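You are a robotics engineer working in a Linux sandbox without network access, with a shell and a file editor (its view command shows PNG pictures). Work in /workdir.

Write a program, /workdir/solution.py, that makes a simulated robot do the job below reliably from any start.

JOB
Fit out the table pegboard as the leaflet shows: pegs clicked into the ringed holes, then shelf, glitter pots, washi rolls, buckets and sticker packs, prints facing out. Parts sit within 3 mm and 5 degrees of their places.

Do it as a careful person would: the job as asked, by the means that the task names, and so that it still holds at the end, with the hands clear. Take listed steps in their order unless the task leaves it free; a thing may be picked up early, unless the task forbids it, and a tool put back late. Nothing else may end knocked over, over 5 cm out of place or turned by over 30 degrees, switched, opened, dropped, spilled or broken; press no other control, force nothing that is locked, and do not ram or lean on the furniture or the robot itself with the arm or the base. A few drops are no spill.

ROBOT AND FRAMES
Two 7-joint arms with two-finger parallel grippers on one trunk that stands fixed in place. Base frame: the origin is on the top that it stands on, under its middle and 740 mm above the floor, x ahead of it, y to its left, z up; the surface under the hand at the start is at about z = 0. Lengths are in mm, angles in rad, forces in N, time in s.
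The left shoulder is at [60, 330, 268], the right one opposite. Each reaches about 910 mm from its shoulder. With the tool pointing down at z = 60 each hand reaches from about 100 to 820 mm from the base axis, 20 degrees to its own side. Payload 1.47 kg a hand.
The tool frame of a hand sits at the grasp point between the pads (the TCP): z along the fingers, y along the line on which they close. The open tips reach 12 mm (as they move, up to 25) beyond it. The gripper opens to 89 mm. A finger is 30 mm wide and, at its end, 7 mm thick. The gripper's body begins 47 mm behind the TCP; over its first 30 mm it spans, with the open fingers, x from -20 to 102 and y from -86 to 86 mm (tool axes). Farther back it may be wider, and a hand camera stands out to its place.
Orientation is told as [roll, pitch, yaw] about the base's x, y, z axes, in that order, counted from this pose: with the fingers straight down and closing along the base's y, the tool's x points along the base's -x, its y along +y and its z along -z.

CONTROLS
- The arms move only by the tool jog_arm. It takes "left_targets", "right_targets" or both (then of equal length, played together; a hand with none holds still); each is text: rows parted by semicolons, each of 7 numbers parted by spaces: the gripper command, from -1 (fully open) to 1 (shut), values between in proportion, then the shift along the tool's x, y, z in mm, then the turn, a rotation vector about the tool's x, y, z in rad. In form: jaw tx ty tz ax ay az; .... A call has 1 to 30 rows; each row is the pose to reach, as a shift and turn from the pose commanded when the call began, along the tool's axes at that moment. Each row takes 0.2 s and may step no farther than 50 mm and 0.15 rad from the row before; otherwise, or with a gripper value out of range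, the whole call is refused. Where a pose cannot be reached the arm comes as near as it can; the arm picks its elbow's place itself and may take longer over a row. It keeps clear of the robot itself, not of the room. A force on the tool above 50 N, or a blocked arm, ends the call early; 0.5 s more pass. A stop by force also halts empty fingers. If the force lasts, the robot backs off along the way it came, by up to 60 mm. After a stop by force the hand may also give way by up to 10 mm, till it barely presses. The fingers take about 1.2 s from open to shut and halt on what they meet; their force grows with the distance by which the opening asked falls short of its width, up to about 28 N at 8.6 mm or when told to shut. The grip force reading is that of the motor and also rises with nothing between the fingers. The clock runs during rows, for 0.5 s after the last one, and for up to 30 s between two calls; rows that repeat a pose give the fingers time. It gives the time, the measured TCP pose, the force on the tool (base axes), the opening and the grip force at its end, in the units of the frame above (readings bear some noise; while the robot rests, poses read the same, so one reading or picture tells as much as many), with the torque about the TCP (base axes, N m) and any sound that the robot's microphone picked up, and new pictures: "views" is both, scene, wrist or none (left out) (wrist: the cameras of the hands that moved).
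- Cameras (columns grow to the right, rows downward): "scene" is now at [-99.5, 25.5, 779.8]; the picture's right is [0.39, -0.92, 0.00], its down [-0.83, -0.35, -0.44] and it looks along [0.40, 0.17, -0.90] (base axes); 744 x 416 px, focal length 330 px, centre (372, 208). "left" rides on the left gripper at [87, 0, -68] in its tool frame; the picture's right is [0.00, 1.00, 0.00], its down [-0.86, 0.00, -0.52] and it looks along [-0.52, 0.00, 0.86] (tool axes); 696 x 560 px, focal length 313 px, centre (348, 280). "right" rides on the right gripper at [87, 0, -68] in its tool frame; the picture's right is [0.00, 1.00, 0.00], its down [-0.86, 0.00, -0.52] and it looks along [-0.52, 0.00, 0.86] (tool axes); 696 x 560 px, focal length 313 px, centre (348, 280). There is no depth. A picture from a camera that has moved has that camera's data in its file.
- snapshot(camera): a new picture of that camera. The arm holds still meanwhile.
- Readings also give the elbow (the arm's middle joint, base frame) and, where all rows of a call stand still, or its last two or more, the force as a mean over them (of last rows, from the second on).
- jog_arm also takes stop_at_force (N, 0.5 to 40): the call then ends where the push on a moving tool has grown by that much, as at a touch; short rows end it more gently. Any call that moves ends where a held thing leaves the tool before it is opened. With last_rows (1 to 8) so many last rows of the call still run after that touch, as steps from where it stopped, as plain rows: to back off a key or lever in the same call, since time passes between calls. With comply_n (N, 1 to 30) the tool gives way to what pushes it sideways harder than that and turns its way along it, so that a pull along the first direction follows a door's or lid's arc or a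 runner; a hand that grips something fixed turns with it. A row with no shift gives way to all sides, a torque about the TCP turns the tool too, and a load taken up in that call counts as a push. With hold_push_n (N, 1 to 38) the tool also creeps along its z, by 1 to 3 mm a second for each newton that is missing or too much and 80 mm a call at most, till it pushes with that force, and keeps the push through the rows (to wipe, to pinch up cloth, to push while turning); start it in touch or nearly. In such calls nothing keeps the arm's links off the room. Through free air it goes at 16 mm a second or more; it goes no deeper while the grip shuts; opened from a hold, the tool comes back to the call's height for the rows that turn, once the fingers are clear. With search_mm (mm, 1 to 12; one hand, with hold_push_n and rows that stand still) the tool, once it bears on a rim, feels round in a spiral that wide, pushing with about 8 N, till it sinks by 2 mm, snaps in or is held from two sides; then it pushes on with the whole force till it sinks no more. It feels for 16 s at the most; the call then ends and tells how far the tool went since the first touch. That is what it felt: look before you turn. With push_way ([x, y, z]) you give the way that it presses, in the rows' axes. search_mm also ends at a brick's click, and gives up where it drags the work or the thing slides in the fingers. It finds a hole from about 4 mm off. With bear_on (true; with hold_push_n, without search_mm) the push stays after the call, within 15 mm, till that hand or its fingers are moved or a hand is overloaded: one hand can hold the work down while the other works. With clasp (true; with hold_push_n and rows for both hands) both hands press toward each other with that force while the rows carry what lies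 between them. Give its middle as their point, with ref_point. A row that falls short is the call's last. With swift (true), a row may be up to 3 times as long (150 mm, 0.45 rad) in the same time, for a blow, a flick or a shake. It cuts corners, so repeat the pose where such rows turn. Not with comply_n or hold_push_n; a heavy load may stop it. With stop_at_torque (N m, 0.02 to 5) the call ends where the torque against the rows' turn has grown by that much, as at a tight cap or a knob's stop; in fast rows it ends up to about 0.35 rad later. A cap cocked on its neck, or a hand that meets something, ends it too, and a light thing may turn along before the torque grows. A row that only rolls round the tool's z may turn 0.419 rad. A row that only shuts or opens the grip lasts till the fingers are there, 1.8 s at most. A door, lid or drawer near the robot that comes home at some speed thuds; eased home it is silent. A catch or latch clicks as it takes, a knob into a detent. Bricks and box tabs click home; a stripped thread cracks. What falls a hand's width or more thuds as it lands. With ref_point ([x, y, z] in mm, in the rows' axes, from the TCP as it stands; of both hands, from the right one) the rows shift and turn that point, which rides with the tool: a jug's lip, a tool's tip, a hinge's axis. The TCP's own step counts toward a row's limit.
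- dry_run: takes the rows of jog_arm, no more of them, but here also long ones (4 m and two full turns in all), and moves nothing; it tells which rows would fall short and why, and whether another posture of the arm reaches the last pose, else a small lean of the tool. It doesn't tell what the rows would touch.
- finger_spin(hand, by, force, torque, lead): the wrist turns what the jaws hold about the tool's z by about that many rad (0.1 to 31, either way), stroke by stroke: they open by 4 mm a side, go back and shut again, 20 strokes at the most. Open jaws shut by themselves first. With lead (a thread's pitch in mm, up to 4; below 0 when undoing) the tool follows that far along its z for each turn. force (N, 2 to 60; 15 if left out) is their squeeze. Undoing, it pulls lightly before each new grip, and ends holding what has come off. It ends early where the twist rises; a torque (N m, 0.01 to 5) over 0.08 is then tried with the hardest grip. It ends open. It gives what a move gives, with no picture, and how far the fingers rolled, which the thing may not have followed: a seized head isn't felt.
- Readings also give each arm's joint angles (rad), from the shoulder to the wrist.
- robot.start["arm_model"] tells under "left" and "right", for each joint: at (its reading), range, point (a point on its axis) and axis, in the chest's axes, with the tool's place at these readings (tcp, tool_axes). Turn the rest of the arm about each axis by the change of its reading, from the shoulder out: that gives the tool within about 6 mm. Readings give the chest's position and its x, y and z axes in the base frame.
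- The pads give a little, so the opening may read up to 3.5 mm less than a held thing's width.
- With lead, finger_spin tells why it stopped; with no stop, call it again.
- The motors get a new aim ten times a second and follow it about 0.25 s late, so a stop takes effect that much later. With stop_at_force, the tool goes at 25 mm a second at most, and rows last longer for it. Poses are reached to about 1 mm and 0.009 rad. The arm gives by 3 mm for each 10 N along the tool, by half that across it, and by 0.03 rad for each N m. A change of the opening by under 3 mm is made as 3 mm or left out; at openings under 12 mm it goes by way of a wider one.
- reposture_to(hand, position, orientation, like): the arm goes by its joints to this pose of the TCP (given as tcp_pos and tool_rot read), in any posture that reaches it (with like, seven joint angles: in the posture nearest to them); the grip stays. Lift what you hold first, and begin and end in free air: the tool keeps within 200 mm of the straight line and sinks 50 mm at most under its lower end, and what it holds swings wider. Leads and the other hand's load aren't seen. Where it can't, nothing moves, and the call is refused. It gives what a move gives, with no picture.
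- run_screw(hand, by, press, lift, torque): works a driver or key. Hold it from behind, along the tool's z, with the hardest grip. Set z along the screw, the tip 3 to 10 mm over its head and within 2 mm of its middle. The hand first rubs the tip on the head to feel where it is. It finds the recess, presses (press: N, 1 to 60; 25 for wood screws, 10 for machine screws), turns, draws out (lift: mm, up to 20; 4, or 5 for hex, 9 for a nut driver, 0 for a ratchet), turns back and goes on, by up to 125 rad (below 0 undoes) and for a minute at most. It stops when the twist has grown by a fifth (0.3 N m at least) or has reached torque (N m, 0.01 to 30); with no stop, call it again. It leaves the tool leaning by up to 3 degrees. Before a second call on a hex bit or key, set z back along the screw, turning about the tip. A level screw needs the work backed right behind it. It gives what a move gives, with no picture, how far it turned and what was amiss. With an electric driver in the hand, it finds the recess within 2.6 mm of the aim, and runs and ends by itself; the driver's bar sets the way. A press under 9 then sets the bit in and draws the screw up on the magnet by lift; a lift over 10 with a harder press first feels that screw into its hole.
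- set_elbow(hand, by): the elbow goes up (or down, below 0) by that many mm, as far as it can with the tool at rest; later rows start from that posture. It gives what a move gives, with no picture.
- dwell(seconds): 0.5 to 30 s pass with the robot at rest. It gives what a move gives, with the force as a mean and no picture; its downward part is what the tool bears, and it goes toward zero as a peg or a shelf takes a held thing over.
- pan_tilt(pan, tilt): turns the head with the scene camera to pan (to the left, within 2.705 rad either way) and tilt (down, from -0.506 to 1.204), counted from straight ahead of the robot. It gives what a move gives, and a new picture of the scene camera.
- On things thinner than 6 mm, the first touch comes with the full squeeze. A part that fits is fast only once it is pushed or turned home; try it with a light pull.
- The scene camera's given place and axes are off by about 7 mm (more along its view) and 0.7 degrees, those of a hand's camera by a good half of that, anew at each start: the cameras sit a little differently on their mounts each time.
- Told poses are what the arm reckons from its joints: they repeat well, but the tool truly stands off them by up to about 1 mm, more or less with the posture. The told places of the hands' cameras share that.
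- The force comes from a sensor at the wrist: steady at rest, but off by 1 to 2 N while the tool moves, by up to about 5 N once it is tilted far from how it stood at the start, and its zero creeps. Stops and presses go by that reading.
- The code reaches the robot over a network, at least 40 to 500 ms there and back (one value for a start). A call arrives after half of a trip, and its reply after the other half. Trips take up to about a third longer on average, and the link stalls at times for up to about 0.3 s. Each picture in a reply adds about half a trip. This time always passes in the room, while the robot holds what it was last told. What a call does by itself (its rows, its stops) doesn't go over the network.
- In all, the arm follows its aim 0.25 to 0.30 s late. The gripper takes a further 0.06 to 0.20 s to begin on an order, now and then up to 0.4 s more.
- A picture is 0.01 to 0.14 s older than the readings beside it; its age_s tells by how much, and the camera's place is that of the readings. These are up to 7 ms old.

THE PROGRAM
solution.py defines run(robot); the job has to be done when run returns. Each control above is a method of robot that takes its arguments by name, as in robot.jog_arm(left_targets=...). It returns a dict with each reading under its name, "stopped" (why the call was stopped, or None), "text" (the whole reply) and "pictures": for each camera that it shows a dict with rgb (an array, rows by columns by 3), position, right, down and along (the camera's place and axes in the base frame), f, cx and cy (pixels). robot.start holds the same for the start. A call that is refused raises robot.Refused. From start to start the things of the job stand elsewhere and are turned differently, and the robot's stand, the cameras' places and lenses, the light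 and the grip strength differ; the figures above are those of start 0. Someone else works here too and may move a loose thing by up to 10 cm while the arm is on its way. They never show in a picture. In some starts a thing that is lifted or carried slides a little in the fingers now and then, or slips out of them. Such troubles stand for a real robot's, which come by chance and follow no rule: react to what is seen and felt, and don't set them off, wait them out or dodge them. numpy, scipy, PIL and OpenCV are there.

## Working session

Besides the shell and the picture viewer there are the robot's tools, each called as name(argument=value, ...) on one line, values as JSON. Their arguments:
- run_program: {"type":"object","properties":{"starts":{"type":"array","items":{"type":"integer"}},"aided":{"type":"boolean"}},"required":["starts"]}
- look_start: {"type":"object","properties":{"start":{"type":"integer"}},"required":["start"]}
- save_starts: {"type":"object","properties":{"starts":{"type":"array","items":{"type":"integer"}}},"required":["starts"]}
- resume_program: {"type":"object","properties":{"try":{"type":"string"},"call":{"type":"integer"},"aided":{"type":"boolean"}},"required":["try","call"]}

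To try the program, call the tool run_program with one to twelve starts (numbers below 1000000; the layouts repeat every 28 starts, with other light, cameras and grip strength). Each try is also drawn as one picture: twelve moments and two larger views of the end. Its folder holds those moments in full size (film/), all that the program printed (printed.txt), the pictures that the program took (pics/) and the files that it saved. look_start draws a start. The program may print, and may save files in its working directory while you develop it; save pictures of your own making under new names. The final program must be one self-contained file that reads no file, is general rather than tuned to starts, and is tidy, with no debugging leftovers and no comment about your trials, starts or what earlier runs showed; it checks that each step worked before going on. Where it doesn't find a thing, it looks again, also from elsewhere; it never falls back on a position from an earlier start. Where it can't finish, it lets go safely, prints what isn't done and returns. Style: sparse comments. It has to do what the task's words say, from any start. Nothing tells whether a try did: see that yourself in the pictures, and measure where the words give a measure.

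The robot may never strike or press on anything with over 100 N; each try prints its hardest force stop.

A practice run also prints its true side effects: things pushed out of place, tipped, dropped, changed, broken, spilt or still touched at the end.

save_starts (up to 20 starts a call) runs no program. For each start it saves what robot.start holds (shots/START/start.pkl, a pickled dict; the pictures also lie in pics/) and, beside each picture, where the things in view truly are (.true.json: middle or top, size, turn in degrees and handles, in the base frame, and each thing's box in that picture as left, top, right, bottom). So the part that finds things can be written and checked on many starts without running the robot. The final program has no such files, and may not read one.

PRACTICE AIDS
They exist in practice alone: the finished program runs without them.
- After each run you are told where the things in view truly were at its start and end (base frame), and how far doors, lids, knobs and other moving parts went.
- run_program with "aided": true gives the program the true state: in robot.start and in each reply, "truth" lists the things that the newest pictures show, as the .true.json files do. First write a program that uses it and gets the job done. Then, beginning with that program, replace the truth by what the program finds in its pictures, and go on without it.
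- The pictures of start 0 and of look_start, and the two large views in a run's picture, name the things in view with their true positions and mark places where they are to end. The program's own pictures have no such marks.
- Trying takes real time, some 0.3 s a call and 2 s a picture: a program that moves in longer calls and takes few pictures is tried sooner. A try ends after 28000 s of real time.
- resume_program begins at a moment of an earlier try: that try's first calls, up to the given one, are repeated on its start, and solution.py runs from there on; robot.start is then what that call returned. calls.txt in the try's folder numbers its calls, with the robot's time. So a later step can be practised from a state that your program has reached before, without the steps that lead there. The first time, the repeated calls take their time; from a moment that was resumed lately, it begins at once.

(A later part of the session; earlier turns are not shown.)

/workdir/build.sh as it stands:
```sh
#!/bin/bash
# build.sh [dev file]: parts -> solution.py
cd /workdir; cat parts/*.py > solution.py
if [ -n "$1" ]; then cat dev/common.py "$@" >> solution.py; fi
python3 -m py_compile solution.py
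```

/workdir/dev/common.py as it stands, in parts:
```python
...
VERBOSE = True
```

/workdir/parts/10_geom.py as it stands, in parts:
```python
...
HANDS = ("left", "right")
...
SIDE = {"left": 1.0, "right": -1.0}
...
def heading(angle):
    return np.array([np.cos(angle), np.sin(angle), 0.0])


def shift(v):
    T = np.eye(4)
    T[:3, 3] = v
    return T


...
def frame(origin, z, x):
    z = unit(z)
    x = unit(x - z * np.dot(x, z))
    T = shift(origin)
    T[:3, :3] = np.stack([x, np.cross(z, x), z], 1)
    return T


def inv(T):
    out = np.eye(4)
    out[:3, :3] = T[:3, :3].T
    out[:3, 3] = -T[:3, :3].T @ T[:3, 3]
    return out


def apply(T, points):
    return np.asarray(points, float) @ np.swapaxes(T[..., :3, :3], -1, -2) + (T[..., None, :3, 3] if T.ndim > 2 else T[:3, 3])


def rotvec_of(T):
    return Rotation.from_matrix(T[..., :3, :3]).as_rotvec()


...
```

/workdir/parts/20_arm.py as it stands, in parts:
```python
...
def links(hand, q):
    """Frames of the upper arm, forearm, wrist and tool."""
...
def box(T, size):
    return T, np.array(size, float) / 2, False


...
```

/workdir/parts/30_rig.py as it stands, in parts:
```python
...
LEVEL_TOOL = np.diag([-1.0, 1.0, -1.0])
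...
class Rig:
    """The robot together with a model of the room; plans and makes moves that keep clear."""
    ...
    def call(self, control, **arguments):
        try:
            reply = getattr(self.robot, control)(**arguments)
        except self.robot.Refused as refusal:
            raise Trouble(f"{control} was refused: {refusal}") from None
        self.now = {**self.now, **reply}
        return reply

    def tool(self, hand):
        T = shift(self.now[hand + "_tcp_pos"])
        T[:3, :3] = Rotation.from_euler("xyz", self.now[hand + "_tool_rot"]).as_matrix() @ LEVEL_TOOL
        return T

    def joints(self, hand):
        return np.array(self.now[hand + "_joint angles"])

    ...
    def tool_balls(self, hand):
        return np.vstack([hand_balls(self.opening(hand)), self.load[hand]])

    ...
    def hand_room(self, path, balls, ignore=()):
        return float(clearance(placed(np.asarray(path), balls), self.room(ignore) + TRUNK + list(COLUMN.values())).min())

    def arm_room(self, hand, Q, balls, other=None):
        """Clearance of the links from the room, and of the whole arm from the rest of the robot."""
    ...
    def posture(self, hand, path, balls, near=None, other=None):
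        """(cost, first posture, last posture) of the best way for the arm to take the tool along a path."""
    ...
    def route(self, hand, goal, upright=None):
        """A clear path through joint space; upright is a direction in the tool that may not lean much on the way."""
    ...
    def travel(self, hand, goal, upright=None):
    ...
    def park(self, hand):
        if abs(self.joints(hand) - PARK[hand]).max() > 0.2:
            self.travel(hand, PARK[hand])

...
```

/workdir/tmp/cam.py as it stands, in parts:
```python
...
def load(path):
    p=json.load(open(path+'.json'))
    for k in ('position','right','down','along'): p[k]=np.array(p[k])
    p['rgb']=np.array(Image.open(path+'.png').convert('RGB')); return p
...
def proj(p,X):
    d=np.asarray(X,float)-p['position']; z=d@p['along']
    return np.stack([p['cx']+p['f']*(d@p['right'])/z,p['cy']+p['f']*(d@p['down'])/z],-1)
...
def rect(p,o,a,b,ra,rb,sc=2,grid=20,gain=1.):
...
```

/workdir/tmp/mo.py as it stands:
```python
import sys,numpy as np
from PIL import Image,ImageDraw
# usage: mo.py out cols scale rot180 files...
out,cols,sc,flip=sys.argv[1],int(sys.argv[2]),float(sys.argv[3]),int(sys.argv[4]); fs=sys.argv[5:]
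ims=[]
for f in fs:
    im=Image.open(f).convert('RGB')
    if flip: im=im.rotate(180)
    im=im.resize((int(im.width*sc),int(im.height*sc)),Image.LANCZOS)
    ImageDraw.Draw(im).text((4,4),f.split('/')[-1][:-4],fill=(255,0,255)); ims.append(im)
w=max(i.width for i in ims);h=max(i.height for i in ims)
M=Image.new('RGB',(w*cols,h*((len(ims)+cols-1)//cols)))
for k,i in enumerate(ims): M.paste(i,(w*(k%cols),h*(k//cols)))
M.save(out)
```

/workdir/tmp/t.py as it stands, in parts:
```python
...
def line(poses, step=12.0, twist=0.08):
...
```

View /workdir/start0/pics/000_scene.png

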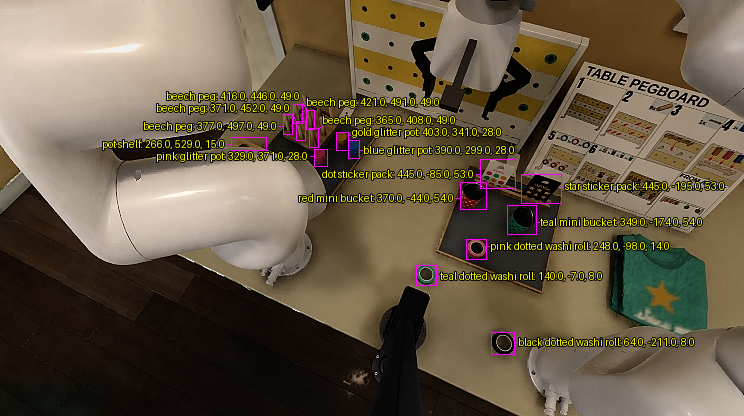

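```bash
cd /workdir && cat tmp/ba0.py && ls runs/008_start0 runs/008_start0/pics && cat runs/008_start0/printed.txt | cut -c1-220 | head -70; python3 - <<'E'
import json
t=json.load(open('shots/0/pics/000_scene.true.json'))
print(type(t))
for x in (t['things'] if isinstance(t,dict) else t): print(x)
E
```

```text
import sys; sys.path.insert(0,'tmp')
from cam import *
from scipy.optimize import least_squares
from scipy.spatial.transform import Rotation as Rot
from scipy.ndimage import map_coordinates
np.set_printoptions(suppress=True,precision=2,linewidth=150)
P='runs/006_start0/pics/'
ps=[load(P+n+'_right') for n in ('000','025','027','028','029','031','032')]+[load('runs/005_start0/pics/%s_right'%n) for n in ('018','019')]
RING={(0,0),(1,0),(2,0),(4,1),(6,1),(0,2),(2,2),(4,3),(6,3)}
def corr(p,d):
    A=np.stack([p['right'],p['down'],p['along']],1);q=dict(p);q['position']=p['position']+A@d[:3];A=A@Rot.from_rotvec(d[3:6]).as_matrix()
    q['right'],q['down'],q['along']=A.T
    if len(d)>6:q['f']=p['f']*(1+d[6])
    return q
def hole(b,c,r):
    ey=np.array([-np.sin(b[3]),np.cos(b[3]),0]);ez=Rot.from_rotvec(ey*b[6]).apply([0,0,1.])
    return b[:3]+ey*(3-c)*b[4]+ez*r*b[5],ey,ez
def find(p,X,ey,ez,ring,S):
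    R=11. if ring else 6.2
    uv=proj(p,X)
    if (X-p['position'])@p['along']<20 or not(15<uv[0]<681 and 15<uv[1]<545): return
    im=rect(p,X,ey,ez,(-20-S,20+S),(-20-S,20+S),2,0).astype(np.float32)[...,0]
    g=np.arange(-16,16.1,.5);d=np.hypot(*np.meshgrid(g,g));T=(d>R).astype(np.float32)
    if not ring:T=T[10:-10,10:-10]
    m=cv2.matchTemplate(im,T,cv2.TM_CCOEFF_NORMED);_,sc,_,(a,b)=cv2.minMaxLoc(m)
    if sc<.8:return
    c=(np.array([a,b])+(len(T)-1)/2)/2-20-S
    th=np.linspace(0,2*np.pi,48,endpoint=False);D=np.stack([np.cos(th),np.sin(th)],1);rr=np.arange(R-3,R+3.01,.2)
    for it in range(2):
        pts=c+D[:,None]*rr[None,:,None];u=proj(p,X+pts[...,:1]*ey+pts[...,1:]*ez)-.5
        v=map_coordinates(p['rgb'][...,0].astype(float),[u[...,1],u[...,0]],order=1)
        gr=np.clip(np.diff(v,axis=1),0,None)**2;r=(gr*(rr[1:]-.1)).sum(1)/(gr.sum(1)+1e-9)
        s=np.linalg.lstsq(np.c_[D,np.ones(48)],r,rcond=None)[0];c=c+s[:2];res=np.std(r-np.c_[D,np.ones(48)]@s)
    return proj(p,X+c[0]*ey+c[1]*ez),s[2],res
b=np.array([566,130,101,0,69,69,0.]);d=np.zeros(7)
for S in (10,6,3):
    O=[]
    for k,p in enumerate(ps):
        for c in range(7):
            for r in range(4):
                o=find(corr(p,d),*hole(b,c,r),(c,r) in RING,S)
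                if o and o[2]<.35:O.append((k,c,r,*o))
    def f(x): 
        cs=[corr(p,x[7:]) for p in ps]
        return np.concatenate([proj(cs[k],hole(x[:7],c,r)[0])-uv for k,c,r,uv,_,_ in O])
    s=least_squares(f,np.r_[b,d],loss='soft_l1',f_scale=.5,x_scale='jac');b,d=s.x[:7],s.x[7:]
    print(len(O),b,np.degrees(b[[3,6]]),d[:3],np.degrees(d[3:6]),d[6]*100,'rms',s.fun.std())
res=s.fun.reshape(-1,2);K=np.array([o[0] for o in O]);rg=np.array([(o[1],o[2]) in RING for o in O])
for k in range(len(ps)):print(k,(K==k).sum(),res[K==k].mean(0),res[K==k].std(0))
print('radii',np.median([o[4] for o,g in zip(O,rg) if g]),np.median([o[4] for o,g in zip(O,rg) if not g]),res[rg].mean(0),res[rg].std(0),res[~rg].mean(0),res[~rg].std(0))
np.save('tmp/d0.npy',d)
runs/008_start0:
calls.txt
film
film.png
pics
printed.txt
solution.py

runs/008_start0/pics:
000_left.json
000_left.png
000_right.json
000_right.png
000_scene.json
000_scene.png
005_scene.json
005_scene.png
007_left.json
007_left.png
012_left.json
012_left.png
014_left.json
014_left.png
019_left.json
019_left.png
028_left.json
028_left.png
037_right.json
037_right.png
   #1 4s repo l [150.1, 602.9, 468.1] F[0.0, 0.0, 0.0] w88.9 g0.1 0.04  
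   #2 6s repo r [434.1, -378.8, 439.8] F[-0.3, 0.1, -0.1] w88.9 g0.1 0.03  
   #3 8s repo r [149.8, -602.7, 467.5] F[0.1, 0.1, -0.1] w88.9 g0.1 0.04  
goto [293.34 231.58 518.85] (np.float64(0.8346011371290616), array([-1.19, -0.38,  0.77,  1.44,  0.64,  2.56,  0.57]), array([-1.19, -0.38,  0.77,  1.44,  0.64,  2.56,  0.57])) 200.0
   #5 12s repo l [293.2, 231.0, 518.6] F[0.2, 0.0, 0.0] w88.9 g0.0 0.01  
goto [281.93 150.16 235.18] (np.float64(1.247358885782234), array([-0.72,  0.35,  0.84,  2.2 ,  0.61,  1.89, -2.54]), array([-0.72,  0.35,  0.84,  2.2 ,  0.61,  1.89, -2.54])) 200.0
   !! reposture_to was refused: it found no way there; nothing moved
fail (330, 180, 330) reposture_to was refused: it found no way there; nothing moved
goto [229.37 545.02  72.45] (np.float64(3.3078049075206764), array([-1.53, -0.37,  0.28,  2.97,  1.17,  0.81,  0.78]), array([-1.53, -0.37,  0.28,  2.97,  1.17,  0.81,  0.78])) 24.528984205821473
   #7 14s repo l [420.5, 420.0, 329.7] F[0.5, 0.3, -0.2] w88.9 g0.2 0.07  
   #8 16s repo l [229.4, 544.9, 72.5] F[-0.2, -0.2, 0.0] w88.9 g0.0 0.06  
goto [266.   629.73  65.8 ] (np.float64(1.0640416939019604), array([-1.41,  0.44,  0.29,  2.03,  0.18,  1.35,  0.36]), array([-1.41,  0.44,  0.29,  2.03,  0.18,  1.35,  0.36])) 21.55726369940854
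   #10 19s repo l [265.6, 630.3, 65.6] F[0.3, 0.3, -0.2] w88.9 g0.0 0.03  
goto [226.74 529.    96.79] (np.float64(2.0051627159013563), array([-1.44, -0.04, -0.18,  2.78, -2.18, -0.67,  0.67]), array([-1.44, -0.04, -0.18,  2.78, -2.18, -0.67,  0.67])) 50.26163711134157
   #12 20s repo l [276.8, 633.8, 108.1] F[0.2, 0.2, -0.2] w88.9 g0.1 0.01  
   #13 22s repo l [144.5, 812.8, 86.2] F[-0.2, -0.5, 0.3] w88.9 g0.1 0.02  
   #14 24s repo l [226.7, 528.7, 97.1] F[-0.4, -0.2, 0.6] w88.9 g0.1 0.02  
goto [416.34 570.4   64.35] (np.float64(5.9327416909360995), array([-0.99,  1.25,  0.03,  1.11,  0.71,  2.23, -2.64]), array([-0.99,  1.25,  0.03,  1.11,  0.71,  2.23, -2.64])) -1.7589867005635682
   #16 26s repo l [142.9, 512.1, 223.7] F[-0.5, 0.2, 0.3] w88.9 g0.0 0.01  
   #17 29s repo l [197.4, 823.7, 275.6] F[-0.5, 0.0, 0.9] w88.9 g0.0 0.02  
   #18 31s repo l [131.6, 922.7, 213.7] F[-0.4, 0.0, 0.7] w88.9 g0.1 0.04  
   #19 33s repo l [215.6, 738.2, 85.6] F[0.3, 0.1, -0.2] w88.9 g0.0 0.0  
   #20 35s repo l [410.7, 529.2, 185.9] F[0.2, 0.2, -0.4] w88.9 g0.0 0.04  
   #21 36s repo l [416.4, 570.0, 64.2] F[0.1, 0.1, -0.6] w88.9 g0.0 0.05  
goto [372.07 255.19  16.94] None -38.389143548928445
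fail (350, 200, 110) 'NoneType' object is not subscriptable
   #23 40s repo l [150.4, 602.2, 468.6] F[0.2, 0.1, 0.1] w88.9 g0.0 0.01  
goto [370.    28.09  45.95] None -35.829628819913
fail (370, 110, 120) 'NoneType' object is not subscriptable
goto [349.39 -44.   105.05] (np.float64(2.320543428283825), array([-0.63,  0.8 ,  1.72,  2.68, -1.79,  1.38, -0.88]), array([-0.63,  0.8 ,  1.72,  2.68, -1.79,  1.38, -0.88])) -15.354337607595241
   #24 43s repo r [389.5, -351.0, 333.1] F[-3.8, 0.2, 2.4] w88.9 g0.0 0.06  
   !! reposture_to was refused: it found no way there; nothing moved
fail (240, -44, 90) reposture_to was refused: it found no way there; nothing moved
goto [326.86 -44.   124.67] (np.float64(1.2856205121530424), array([-1.16,  0.37,  2.17,  2.67, -1.31,  0.83,  2.02]), array([-1.16,  0.37,  2.17,  2.67, -1.31,  0.83,  2.02])) 4.9186347682255445
   #25 46s repo r [364.9, -207.7, 198.3] F[-2.2, 0.7, 0.9] w88.9 g0.1 0.02  
   #26 48s repo r [266.1, -47.5, 263.0] F[-1.3, 0.6, -0.3] w88.9 g0.0 0.03  
   #27 50s repo r [326.9, -43.8, 124.5] F[-1.3, 0.8, -0.3] w88.9 g0.1 0.06  
goto [445.    -3.7   67.77] None -3.3818251348471904
fail (445, 70, 150) 'NoneType' object is not subscriptable
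goto [374.47 -95.08  95.21] (np.float64(3.394534018265248), array([-0.66,  0.85,  1.46,  2.96, -2.48,  1.7 ,  2.43]), array([-0.66,  0.85,  1.46,  2.96, -2.48,  1.7 ,  2.43])) -24.627198369358936
   #29 51s repo r [282.1, -19.7, 286.3] F[-1.2, 0.7, -0.3] w88.9 g0.1 0.01  
   !! reposture_to was refused: it found no way there; nothing moved
fail (340, -100, 200) reposture_to was refused: it found no way there; nothing moved
goto [208.74 -98.    46.79] (np.float64(3.631385218406886), array([-0.84,  0.53,  2.03,  2.95, -1.46,  0.98,  2.43]), array([-0.84,  0.53,  2.03,  2.95, -1.46,  0.98,  2.43])) 29.350504670189622
   !! reposture_to was refused: it found no way there; nothing moved
fail (248, -98, 150) reposture_to was refused: it found no way there; nothing moved
goto [140.    56.56   9.62] None -49.740048532705515
fail (140, 120, 100) 'NoneType' object is not subscriptable
goto [400. 100. 250.] (np.float64(0.7625385537285608), array([-1.  , -0.12,  2.15,  2.17, -1.24,  0.88,  2.02]), array([-1.  , -0.12,  2.15,  2.17, -1.24,  0.88,  2.02])) 200.0
   #30 54s repo r [400.0, 100.1, 250.2] F[-3.0, 0.9, 0.3] w88.9 g0.1 0.0  
   #31 55s jog_ r [430.0, 99.9, 250.0] F[-3.0, 0.9, 0.2] w88.9 g0.0   
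(30, 0, 0) [30.  -0.2 -0.2]
   #32 56s jog_ r [429.7, 99.8, 249.9] F[-3.0, 0.7, 0.2] w88.9 g0.0   {'left_mean force': [0.16, 0.02, 0.08], 'right_mean force': [-3.01, 0.8, 0.13]}
(0, 0, 0) [29.7 -0.3 -0.3]
   #33 57s jog_ r [429.7, 99.8, 249.9] F[-3.1, 0.6, 0.2] w88.9 g0.1   {'left_mean force': [0.16, 0.04, 0.1], 'right_mean force': [-3.03, 0.75, 0.15]}
(0, 0, 0) [29.7 -0.3 -0.3]
   #34 58s jog_ r [431.0, 99.6, 249.9] F[-3.2, 0.6, 0.1] w88.9 g0.0   
(1, 0, 0) [31.  -0.5 -0.3]
   #35 59s jog_ r [430.9, 99.7, 250.0] F[-3.1, 0.6, 0.1] w88.9 g0.1   {'left_mean force': [0.2, 0.06, 0.08], 'right_mean force': [-3.07, 0.68, 0.13]}
(0, 0, 0) [30.9 -0.4 -0.2]
   #36 60s jog_ r [429.9, 99.9, 249.6] F[-3.1, 0.8, 0.1] w88.9 g0.1   
(-1, 0, 0) [29.9 -0.2 -0.6]
   #37 60s jog_ r [429.9, 100.7, 249.6] F[-3.1, 0.7, 0.3] w88.9 g0.1   
(0, 0.5, 0) [29.9  0.6 -0.6]
   #38 62s jog_ r [429.9, 100.7, 249.8] F[-3.0, 0.6, 0.2] w88.9 g0.0   
(0, 0.5, 0) [29.9  0.6 -0.4]
   #39 62s jog_ r [430.1, 99.8, 250.1] F[-3.2, 0.6, 0.2] w88.9 g0.1   
(0, -1, 0) [30.1 -0.3 -0.1]
   #40 63s jog_ r [429.4, 99.9, 270.1] F[-3.4, 0.7, 0.5] w88.9 g0.0   
(0, 0, 20) [29.4 -0.2 19.9]
<class 'dict'>
{'name': 'pot shelf', 'centre': [266.0, 529.0, 15.0], 'size': [190.0, 54.0, 23.0], 'yaw': -96.0, 'tilt': 2, 'foot_top_z': [1.0, 29.0], 'box': [231, 137, 266, 150]}
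{'name': 'gold glitter pot', 'centre': [403.0, 341.0, 28.0], 'size': [30.0, 30.0, 44.0], 'yaw': -8.0, 'tilt': 0, 'foot_top_z': [6.0, 50.0], 'box': [336, 132, 348, 150]}
{'name': 'pink glitter pot', 'centre': [329.0, 371.0, 28.0], 'size': [30.0, 30.0, 44.0], 'yaw': 72.0, 'tilt': 0, 'foot_top_z': [6.0, 50.0], 'box': [314, 149, 327, 166]}
{'name': 'blue glitter pot', 'centre': [390.0, 299.0, 28.0], 'size': [30.0, 30.0, 44.0], 'yaw': -10.0, 'tilt': 0, 'foot_top_z': [6.0, 50.0], 'box': [348, 140, 359, 158]}
{'name': 'black dotted washi roll', 'centre': [64.0, -211.0, 8.0], 'size': [44.0, 44.0, 15.0], 'yaw': 40.0, 'tilt': 0, 'foot_top_z': [0.0, 15.0], 'box': [491, 332, 514, 354]}
{'name': 'pink dotted washi roll', 'centre': [248.0, -98.0, 14.0], 'size': [44.0, 44.0, 15.0], 'yaw': 157.0, 'tilt': 0, 'foot_top_z': [6.0, 21.0], 'box': [466, 239, 486, 259]}
{'name': 'teal dotted washi roll', 'centre': [140.0, -7.0, 8.0], 'size': [44.0, 44.0, 15.0], 'yaw': 154.0, 'tilt': 0, 'foot_top_z': [0.0, 15.0], 'box': [416, 265, 436, 285]}
{'name': 'teal mini bucket', 'centre': [349.0, -174.0, 54.0], 'size': [59.0, 51.0, 96.0], 'yaw': 39.0, 'tilt': 0, 'foot_top_z': [6.0, 102.0], 'box': [507, 205, 536, 234]}
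{'name': 'red mini bucket', 'centre': [370.0, -44.0, 54.0], 'size': [59.0, 51.0, 96.0], 'yaw': 90.0, 'tilt': 0, 'foot_top_z': [6.0, 102.0], 'box': [460, 182, 486, 209]}
{'name': 'star sticker pack', 'centre': [445.0, -195.0, 53.0], 'size': [62.0, 4.0, 95.0], 'yaw': -90.0, 'tilt': 7, 'foot_top_z': [6.0, 101.0], 'box': [521, 174, 561, 203]}
{'name': 'dot sticker pack', 'centre': [445.0, -85.0, 53.0], 'size': [62.0, 4.0, 95.0], 'yaw': -90.0, 'tilt': 7, 'foot_top_z': [6.0, 101.0], 'box': [480, 159, 515, 188]}
{'name': 'beech peg', 'centre': [377.0, 497.0, 49.0], 'size': [12.0, 12.0, 85.0], 'yaw': 82.0, 'tilt': 0, 'foot_top_z': [6.0, 91.0], 'box': [283, 114, 292, 134]}
{'name': 'beech peg', 'centre': [371.0, 452.0, 49.0], 'size': [12.0, 12.0, 85.0], 'yaw': 82.0, 'tilt': 0, 'foot_top_z': [6.0, 91.0], 'box': [296, 121, 305, 140]}
{'name': 'beech peg', 'centre': [365.0, 408.0, 49.0], 'size': [12.0, 12.0, 85.0], 'yaw': 82.0, 'tilt': 0, 'foot_top_z': [6.0, 91.0], 'box': [309, 128, 318, 147]}
{'name': 'beech peg', 'centre': [421.0, 491.0, 49.0], 'size': [12.0, 12.0, 85.0], 'yaw': 82.0, 'tilt': 0, 'foot_top_z': [6.0, 91.0], 'box': [293, 104, 302, 123]}
{'name': 'beech peg', 'centre': [416.0, 446.0, 49.0], 'size': [12.0, 12.0, 85.0], 'yaw': 82.0, 'tilt': 0, 'foot_top_z': [6.0, 91.0], 'box': [306, 110, 314, 129]}
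```

```bash
cd /workdir && python3 tmp/mo.py tmp/m0.png 3 0.85 0 runs/008_start0/pics/{007_left,012_left,014_left,019_left,028_left,037_right}.png
```

```text
(no output)
```

View /workdir/tmp/m0.png

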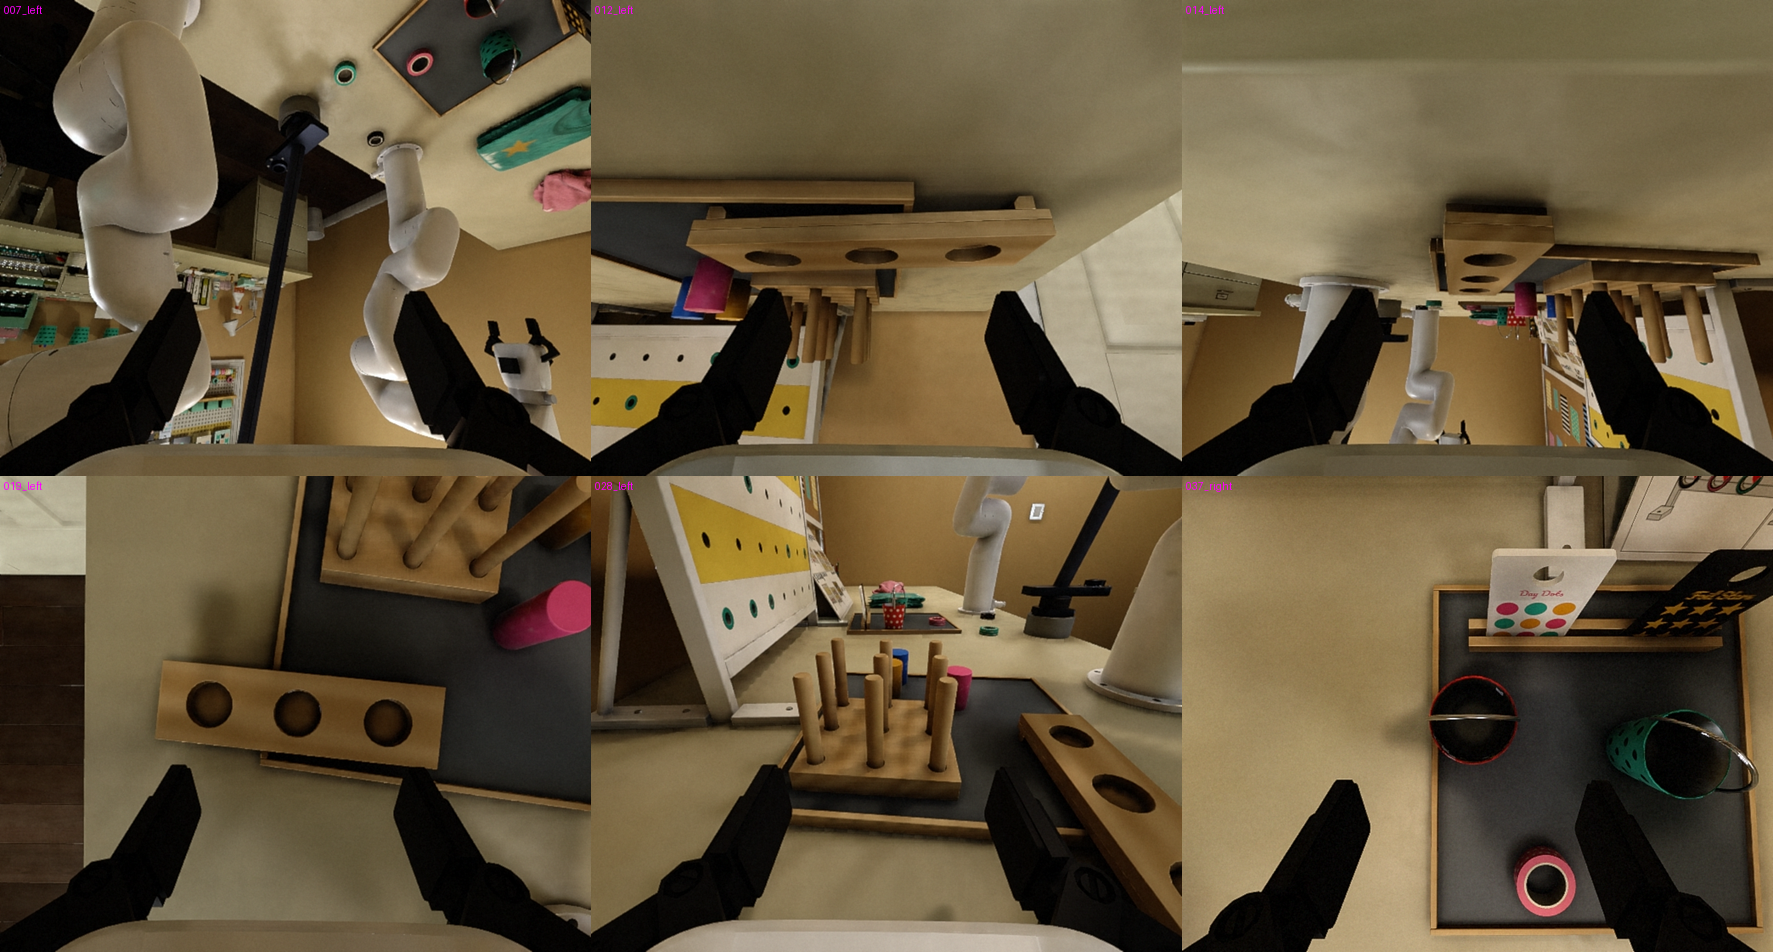

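```bash
cd /workdir && cat > tmp/crop.py <<'E'
import sys,numpy as np,cv2
from PIL import Image
# crop.py out gain  file x0 y0 x1 y1 scale [file ...]
out,gain=sys.argv[1],float(sys.argv[2]); a=sys.argv[3:]; ims=[]
while a:
    f,x0,y0,x1,y1,s=a[0],*map(int,a[1:6]); a=a[6:]
    im=np.array(Image.open(f).convert('RGB'))[y0:y1,x0:x1]
    im=cv2.resize(im,None,fx=s,fy=s,interpolation=cv2.INTER_CUBIC); im=(255*(im/255.)**(1/gain)).astype(np.uint8)
    st=10 if s>=4 else 20
    for x in range(-(-x0//st)*st,x1,st):
        cv2.line(im,((x-x0)*s,0),((x-x0)*s,6),(0,255,0)); 
        if x%(2*st)==0: cv2.putText(im,str(x),((x-x0)*s-10,16),0,.35,(0,255,0))
    for y in range(-(-y0//st)*st,y1,st):
        cv2.line(im,(0,(y-y0)*s),(6,(y-y0)*s),(0,255,0))
        if y%(2*st)==0: cv2.putText(im,str(y),(8,(y-y0)*s+4),0,.35,(0,255,0))
    ims.append(im)
W=1800;rows=[[]]
for im in ims:
    if sum(i.shape[1] for i in rows[-1])+im.shape[1]>W and rows[-1]: rows.append([])
    rows[-1].append(im)
H=sum(max(i.shape[0] for i in r) for r in rows);W=max(sum(i.shape[1] for i in r) for r in rows)
M=np.zeros((H,W,3),np.uint8);y=0
for r in rows:
    x=0
    for i in r: M[y:y+i.shape[0],x:x+i.shape[1]]=i;x+=i.shape[1]
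    y+=max(i.shape[0] for i in r)
Image.fromarray(M).save(out)
E
P=runs/008_start0/pics; python3 tmp/crop.py tmp/m0.png 1.3 $P/012_left.png 100 200 560 330 3 $P/014_left.png 280 225 460 360 2 $P/019_left.png 170 200 530 360 3 $P/037_right.png 280 70 520 210 3
```

```text
(no output)
```

View /workdir/tmp/m0.png

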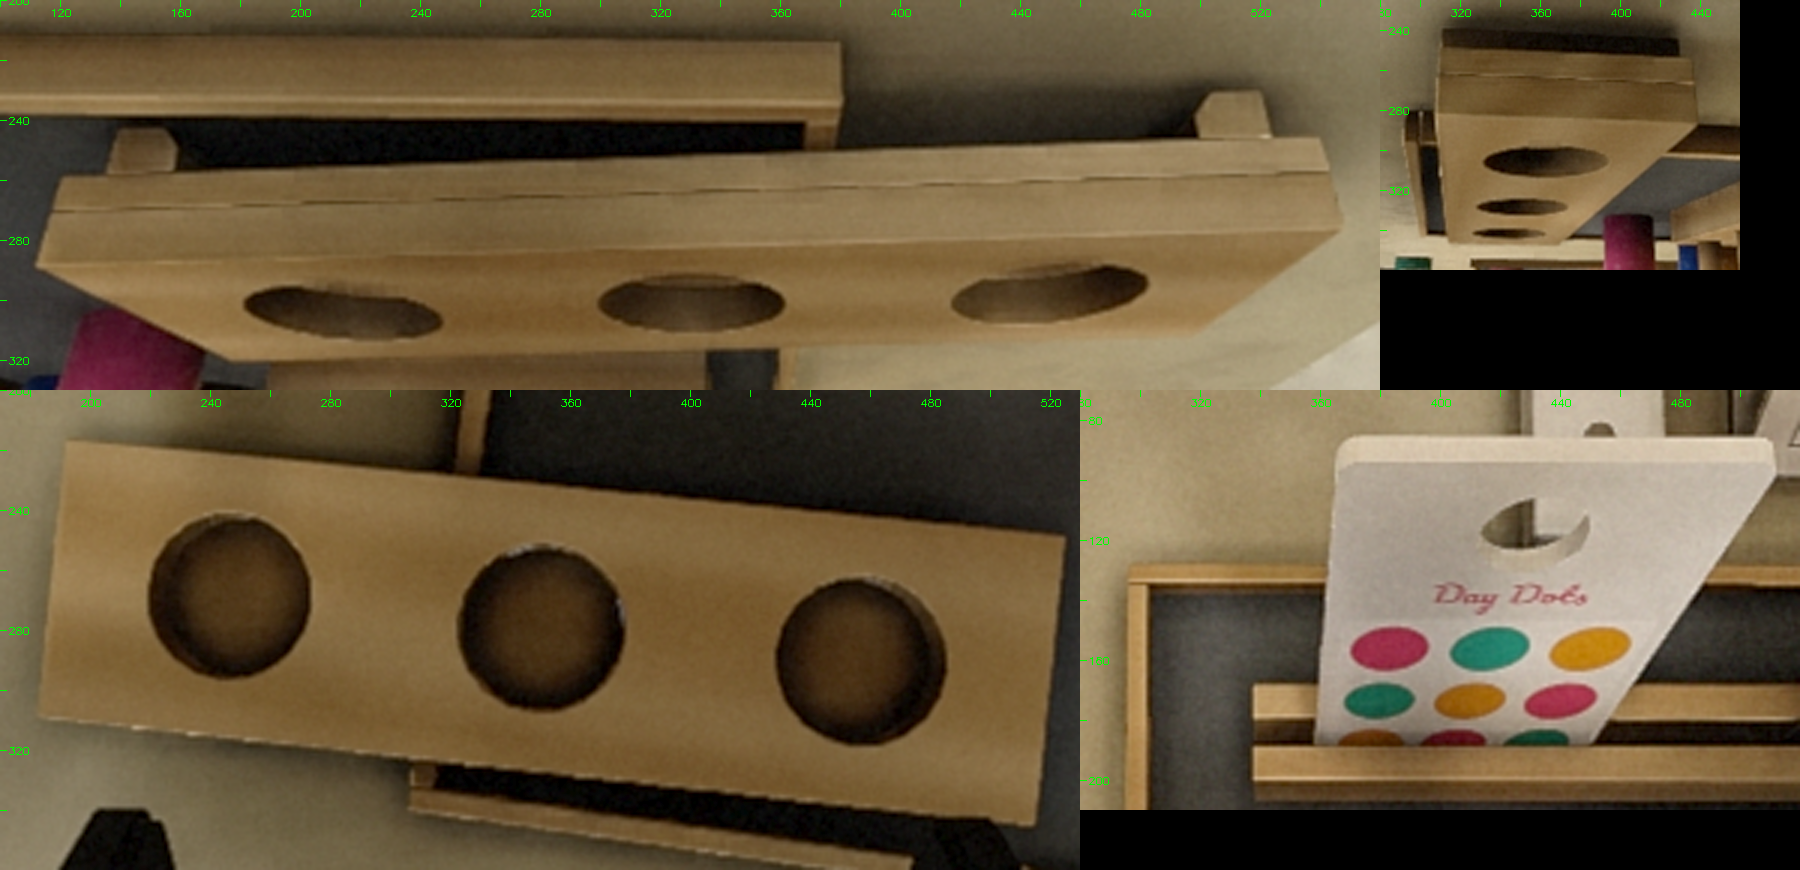

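```bash
cd /workdir && cat > tmp/t.py <<'E'
import sys; sys.path.insert(0,'tmp')
from cam import *
from scipy.optimize import least_squares
from scipy.spatial.transform import Rotation as Rot
np.set_printoptions(suppress=True,precision=2)
P='runs/008_start0/pics/'
p=load(P+'012_left')
# shelf pose from corners in 012 (top face 4 corners + near bottom 2), unknown thickness
uv=np.array([[112,288.7],[546.7,276.5],[502,310],[177,320.3],[120.3,258.7],[539.3,245.5]])
def model(x):
    t=x[6]
    L=np.array([[95,-27,0],[-95,-27,0],[-95,27,0],[95,27,0],[95,-27,-t],[-95,-27,-t]])
    return Rot.from_rotvec(x[3:6]).apply(L)+x[:3]
s=least_squares(lambda x:(proj(p,model(x))-uv).ravel(),[266,529,26,0,0,np.radians(-96),14])
print(s.x,s.fun)
R=Rot.from_rotvec(s.x[3:6]).as_matrix();o=s.x[:3]
a=rect(p,o-27*R[:,1],R[:,0],-R[:,2],(60,100),(-4,30),14,5,1.4)
b=rect(p,o-27*R[:,1],R[:,0],-R[:,2],(-100,-60),(-4,30),14,5,1.4)
p=load(P+'037_right')
uv=np.array([[365,94],[512,94]])
# pack: front face plane
t=np.radians(7);up=np.array([np.sin(t),0,np.cos(t)])
d=np.load('tmp/d0.npy')
A=np.stack([p['right'],p['down'],p['along']],1);p['position']=p['position']+A@d[:3];A=A@Rot.from_rotvec(d[3:6]).as_matrix();p['right'],p['down'],p['along']=A.T
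c=rect(p,np.array([445-2,-85,53.4]),(0,-1,0),-up,(-36,36),(-52,10),8,5,1.)
M=np.zeros((max(a.shape[0],c.shape[0]),a.shape[1]*2+c.shape[1],3),np.uint8)
M[:a.shape[0],:a.shape[1]]=a;M[:a.shape[0],a.shape[1]:2*a.shape[1]]=b;M[:c.shape[0],2*a.shape[1]:]=c
Image.fromarray(M).save('tmp/m0.png')
E
python3 tmp/t.py
```

```text
[270.21 528.7   25.    -0.01  -0.    -1.64  14.61] [-0.64  0.03  1.36 -0.72 -3.33  2.04  2.09 -0.83 -0.28  0.74  0.48 -0.91]
```

View /workdir/tmp/m0.png

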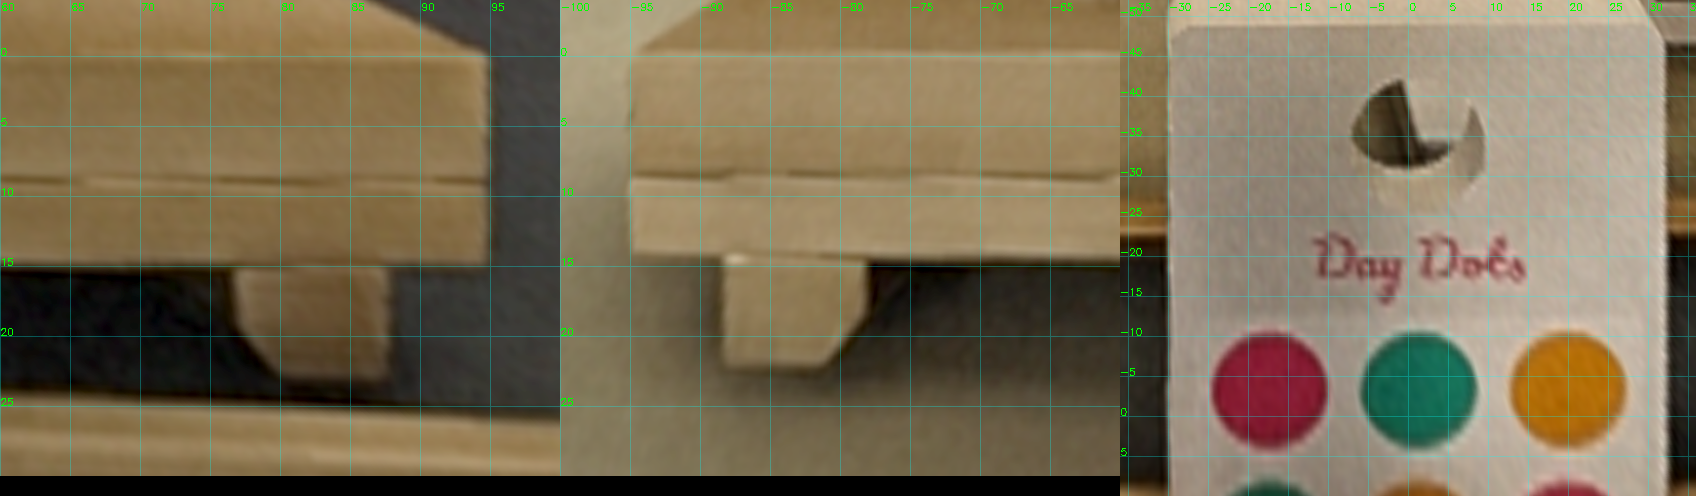

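```bash
cd /workdir
cat > dev/e2.py <<'E'
def direct(rig,h,q,like=True):
    T=links(h,np.array(q,float))[3]
    o=Rotation.from_matrix(T[:3,:3]@LEVEL_TOOL).as_euler('xyz')
    t0=rig.now['time']; q0=rig.joints(h); w=_time.time()
    try:
        rig.call('reposture_to',hand=h,position=T[:3,3].tolist(),orientation=o.tolist(),**({'like':list(map(float,q))} if like else {}))
        print('ok  ',h[0],np.array(q),'err',abs(rig.joints(h)-q).max().round(2),'dq',abs(rig.joints(h)-q0).max().round(2),'dt',round(rig.now['time']-t0,1),'real',round(_time.time()-w,1)); return True
    except Trouble as e:
        print('REF ',h[0],np.array(q),T[:3,3],'real',round(_time.time()-w,1)); return False
def dry(rig,h,T):
    D=inv(rig.tool(h))@T
    r=rig.robot.dry_run(**{h+'_targets':' '.join(f'{v:.4f}' for v in (-1,*D[:3,3],*rotvec_of(D)))}); print('   dry:',r['text'][:500])
def run(robot):
    global VERBOSE; VERBOSE=False
    rig=Rig(robot)
    rig.solids['board']=[box(shift((576+150,129,177)),(304,524,356)),box(shift((900,0,500)),(320,3000,1000)),box(shift((640,-400,130)),(260,480,260))]
    rig.solids['trays']=[box(shift((405,450,45)),(130,130,92)),box(shift((400,-130,50)),(160,230,104)),box(shift((370,340,25)),(110,110,52)),box(shift((266,529,15)),(70,200,30))]
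    for h in HANDS: rig.park(h)
    a=np.array([-1.19,-0.38,0.77,1.44,0.64,2.56,0.57]); b=np.array([-0.72,0.35,0.84,2.2,0.61,1.89,-2.54])
    direct(rig,'left',a)
    if not direct(rig,'left',b):
        dry(rig,'left',links('left',b)[3])
        for s in (.25,.5,.75,1): direct(rig,'left',a+(b-a)*s)
    rig.park('left')
    rig.travel('right',np.array([-1.,-0.12,2.15,2.17,-1.24,0.88,2.02]))
    a=rig.joints('right'); b=np.array([-0.84,0.53,2.03,2.95,-1.46,0.98,2.43])
    if not direct(rig,'right',b):
        dry(rig,'right',links('right',b)[3])
        for s in (.5,.7,.8,.9,1): direct(rig,'right',a+(b-a)*s)
    rig.park('right')
    # random task-like hops
    rng=np.random.default_rng(1); log=[]
    hop=Rig.hop
    for h in HANDS:
        for k in range(22):
            if k%2: T=frame((rng.uniform(430,490),rng.uniform(-100,350),rng.uniform(120,330)),(1,rng.normal(0,.3),-rng.uniform(0,1.5)),Z*rng.choice([1,1,-1]))
            else: T=frame((rng.uniform(100,430),SIDE[h]*rng.uniform(-100,600),rng.uniform(70,180)),(rng.normal(0,.4),rng.normal(0,.4),-1),heading(rng.uniform(0,7)))
            B=rig.tool_balls(h)
            if rig.hand_room([T],B)<15: continue
            s=rig.posture(h,[T],B)
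            if s is None: continue
            try: way=rig.route(h,s[1])
            except Trouble: print('noroute'); continue
            for q in way:
                q0=rig.joints(h); ok=direct(rig,h,q); log.append((h,q0,q,ok,rig.joints(h)))
                if not ok:
                    print('   from',q0,'room',rig.arm_room(h,q[None],B),rig.hand_room([links(h,q)[3]],B))
                    for f in (.25,.5,.75,1):
                        if not direct(rig,h,q0+(q-q0)*f): break
                    break
        try: rig.park(h)
        except Trouble as e: print(e)
    _pickle.dump(log,open('hops.pkl','wb'))
E
./build.sh dev/e2.py
```

```text
(no output)
```

run_program(starts=[0], aided=true)

```text
start 0: the program crashed; ended at 32 s after 18 calls; force stops 0; side effects: none; picture: runs/009_start0/film.png
truly, at the start (base frame, mm): pot shelf middle [266.0, 529.0, 15.0], turned -96.0 degrees; gold glitter pot middle [403.0, 341.0, 28.0], turned -8.0 degrees; pink glitter pot middle [329.0, 371.0, 28.0], turned 72.0 degrees; blue glitter pot middle [390.0, 299.0, 28.0], turned -10.0 degrees; black dotted washi roll middle [64.0, -211.0, 8.0], turned 40.0 degrees; pink dotted washi roll middle [248.0, -98.0, 14.0], turned 157.0 degrees; teal dotted washi roll middle [140.0, -7.0, 8.0], turned 154.0 degrees; teal mini bucket middle [349.0, -174.0, 54.0], turned 39.0 degrees; red mini bucket middle [370.0, -44.0, 54.0], turned 90.0 degrees; star sticker pack middle [445.0, -195.0, 53.0], turned -90.0 degrees; dot sticker pack middle [445.0, -85.0, 53.0], turned -90.0 degrees; beech peg middle [377.0, 497.0, 49.0], turned 82.0 degrees; beech peg middle [371.0, 452.0, 49.0], turned 82.0 degrees; beech peg middle [365.0, 408.0, 49.0], turned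 82.0 degrees; beech peg middle [421.0, 491.0, 49.0], turned 82.0 degrees; beech peg middle [416.0, 446.0, 49.0], turned 82.0 degrees
truly, at the end (base frame, mm): pot shelf middle [266.0, 529.0, 15.0], turned -96.0 degrees; gold glitter pot middle [403.0, 341.0, 28.0], turned -8.0 degrees; pink glitter pot middle [329.0, 371.0, 28.0], turned 72.0 degrees; blue glitter pot middle [390.0, 299.0, 28.0], turned -10.0 degrees; black dotted washi roll middle [64.0, -211.0, 8.0], turned 40.0 degrees; pink dotted washi roll middle [248.0, -98.0, 14.0], turned 157.0 degrees; teal dotted washi roll middle [140.0, -7.0, 8.0], turned 154.0 degrees; teal mini bucket middle [349.0, -174.0, 54.0], turned 39.0 degrees; red mini bucket middle [370.0, -44.0, 54.0], turned 90.0 degrees; star sticker pack middle [445.0, -195.0, 53.0], turned -90.0 degrees; dot sticker pack middle [445.0, -85.0, 53.0], turned -90.0 degrees; beech peg middle [377.0, 497.0, 49.0], turned 82.0 degrees; beech peg middle [371.0, 452.0, 49.0], turned 82.0 degrees; beech peg middle [365.0, 408.0, 49.0], turned 82.0 degrees; beech peg middle [421.0, 491.0, 49.0], turned 82.0 degrees; beech peg middle [416.0, 446.0, 49.0], turned 82.0 degrees
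ok   l [-1.19 -0.38  0.77  1.44  0.64  2.56  0.57] err 0.01 dq 0.79 dt 1.8 real 0.8
ok   l [-0.72  0.35  0.84  2.2   0.61  1.89 -2.54] err 0.01 dq 3.1 dt 4.4 real 1.7
   !! reposture_to was refused: it found no way there; nothing moved
REF  r [-0.84  0.53  2.03  2.95 -1.46  0.98  2.43] [207.94 -99.85  45.35] real 0.1
   dry: every row is in reach
ok   r [-0.87  0.19  2.04  2.56 -1.34  0.92  2.22] err 0.04 dq 0.39 dt 1.9 real 0.6
ok   r [-0.86  0.33  2.03  2.72 -1.39  0.94  2.31] err 0.03 dq 0.15 dt 1.3 real 0.7
ok   r [-0.85  0.39  2.03  2.79 -1.41  0.96  2.35] err 0.03 dq 0.08 dt 1.0 real 0.4
ok   r [-0.85  0.46  2.03  2.87 -1.44  0.97  2.39] err 0.03 dq 0.08 dt 1.1 real 0.4
   !! reposture_to was refused: it found no way there; nothing moved
REF  r [-0.84  0.53  2.03  2.95 -1.46  0.98  2.43] [207.94 -99.85  45.35] real 0.2
   !! reposture_to was refused: it found no way there; nothing moved
Traceback (most recent call last):
  File "solution.py", line 514, in run
    rig.park('right')
    ~~~~~~~~^^^^^^^^^
  File "solution.py", line 434, in park
    self.travel(hand, PARK[hand])
    ~~~~~~~~~~~^^^^^^^^^^^^^^^^^^
  File "solution.py", line 425, in travel
    self.hop(hand, q)
    ~~~~~~~~^^^^^^^^^
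  File "solution.py", line 418, in hop
    self.call("reposture_to", hand=hand, position=points[-1].tolist(), orientation=orientation.tolist(), like=goal.tolist())
    ~~~~~~~~~^^^^^^^^^^^^^^^^^^^^^^^^^^^^^^^^^^^^^^^^^^^^^^^^^^^^^^^^^^^^^^^^^^^^^^^^^^^^^^^^^^^^^^^^^^^^^^^^^^^^^^^^^^^^^^^
  File "solution.py", line 471, in _logged
    r = _call(self, control, **a)
  File "solution.py", line 280, in call
    raise Trouble(f"{control} was refused: {refusal}") from None
<run_path>.Trouble: reposture_to was refused: it found no way there; nothing moved
```

```bash
cd /workdir && python3 - <<'E'
s=open('dev/e2.py').read()
a=s.index("    a=np.array([-1.19"); b=s.index("    # random task-like")
s=s[:a]+s[b:]
s=s.replace("range(22)","range(60)").replace("        print('ok  '","        0 and print('ok  '").replace("if not direct(rig,h,q0+(q-q0)*f): break","ok=direct(rig,h,q0+(q-q0)*f); print('     part',f,ok)\n                        if not ok: break")
s=s.replace("_pickle.dump(log","print(len(log),sum(l[3] for l in log)); _pickle.dump(log")
open('dev/e2.py','w').write(s)
E
./build.sh dev/e2.py
```

```text
(no output)
```

run_program(starts=[0], aided=true)

```text
start 0: the program ran to its end; ended at 612 s after 238 calls; force stops 6, the hardest at 61 N; side effects: none; picture: runs/010_start0/film.png
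truly, at the start (base frame, mm): pot shelf middle [266.0, 529.0, 15.0], turned -96.0 degrees; gold glitter pot middle [403.0, 341.0, 28.0], turned -8.0 degrees; pink glitter pot middle [329.0, 371.0, 28.0], turned 72.0 degrees; blue glitter pot middle [390.0, 299.0, 28.0], turned -10.0 degrees; black dotted washi roll middle [64.0, -211.0, 8.0], turned 40.0 degrees; pink dotted washi roll middle [248.0, -98.0, 14.0], turned 157.0 degrees; teal dotted washi roll middle [140.0, -7.0, 8.0], turned 154.0 degrees; teal mini bucket middle [349.0, -174.0, 54.0], turned 39.0 degrees; red mini bucket middle [370.0, -44.0, 54.0], turned 90.0 degrees; star sticker pack middle [445.0, -195.0, 53.0], turned -90.0 degrees; dot sticker pack middle [445.0, -85.0, 53.0], turned -90.0 degrees; beech peg middle [377.0, 497.0, 49.0], turned 82.0 degrees; beech peg middle [371.0, 452.0, 49.0], turned 82.0 degrees; beech peg middle [365.0, 408.0, 49.0], turned 82.0 degrees; beech peg middle [421.0, 491.0, 49.0], turned 82.0 degrees; beech peg middle [416.0, 446.0, 49.0], turned 82.0 degrees
truly, at the end (base frame, mm): pot shelf middle [266.0, 529.0, 15.0], turned -96.0 degrees; gold glitter pot middle [403.0, 341.0, 28.0], turned -8.0 degrees; pink glitter pot middle [329.0, 371.0, 28.0], turned 72.0 degrees; blue glitter pot middle [390.0, 299.0, 28.0], turned -10.0 degrees; black dotted washi roll middle [64.0, -211.0, 8.0], turned 40.0 degrees; pink dotted washi roll middle [248.0, -98.0, 14.0], turned 157.0 degrees; teal dotted washi roll middle [140.0, -7.0, 8.0], turned 154.0 degrees; teal mini bucket middle [349.0, -174.0, 54.0], turned 39.0 degrees; red mini bucket middle [370.0, -44.0, 54.0], turned 90.0 degrees; star sticker pack middle [445.0, -195.0, 53.0], turned -90.0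 degrees; dot sticker pack middle [445.0, -85.0, 53.0], turned -90.0 degrees; beech peg middle [377.0, 497.0, 49.0], turned 82.0 degrees; beech peg middle [371.0, 452.0, 49.0], turned 82.0 degrees; beech peg middle [365.0, 408.0, 49.0], turned 82.0 degrees; beech peg middle [421.0, 491.0, 49.0], turned 82.0 degrees; beech peg middle [416.0, 446.0, 49.0], turned 82.0 degrees
   !! reposture_to was refused: it found no way there; nothing moved
REF  l [-1.23 -0.48  0.05  2.98 -2.49 -0.72  0.83] [225.1  391.64 108.12] real 0.3
   from [-1.2  -0.59  0.82  2.85 -2.63 -0.41  1.55] room [15.17] 22.043106645938266
     part 0.25 True
     part 0.5 True
     part 0.75 True
   !! reposture_to was refused: it found no way there; nothing moved
REF  l [-1.23 -0.48  0.05  2.98 -2.49 -0.72  0.83] [225.1  391.64 108.12] real 0.1
     part 1 False
   !! reposture_to was refused: it found no way there; nothing moved
REF  r [-0.4  -0.6   0.69  2.58 -2.38 -1.09 -0.62] [ 215.99 -133.1   201.76] real 0.3
   from [-1.2  -0.55 -0.02  1.85 -0.02  1.8   0.02] room [92.06] 68.40343029467215
     part 0.25 True
     part 0.5 True
     part 0.75 True
   !! reposture_to was refused: it found no way there; nothing moved
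REF  r [-0.4  -0.6   0.69  2.58 -2.38 -1.09 -0.62] [ 215.99 -133.1   201.76] real 0.1
     part 1 False
   !! reposture_to was refused: it found no way there; nothing moved
REF  r [-0.95 -0.7   1.03  2.92 -2.75 -0.17  2.33] [ 300.28 -409.99   84.37] real 0.1
   from [-0.61 -1.03  0.33  2.85 -2.86 -0.69  2.23] room [33.43] 42.65809789666113
     part 0.25 True
     part 0.5 True
   !! reposture_to was refused: it found no way there; nothing moved
REF  r [-0.86 -0.79  0.85  2.9  -2.78 -0.3   2.3 ] [ 297.8  -409.82  114.3 ] real 0.1
     part 0.75 False
217 214
```

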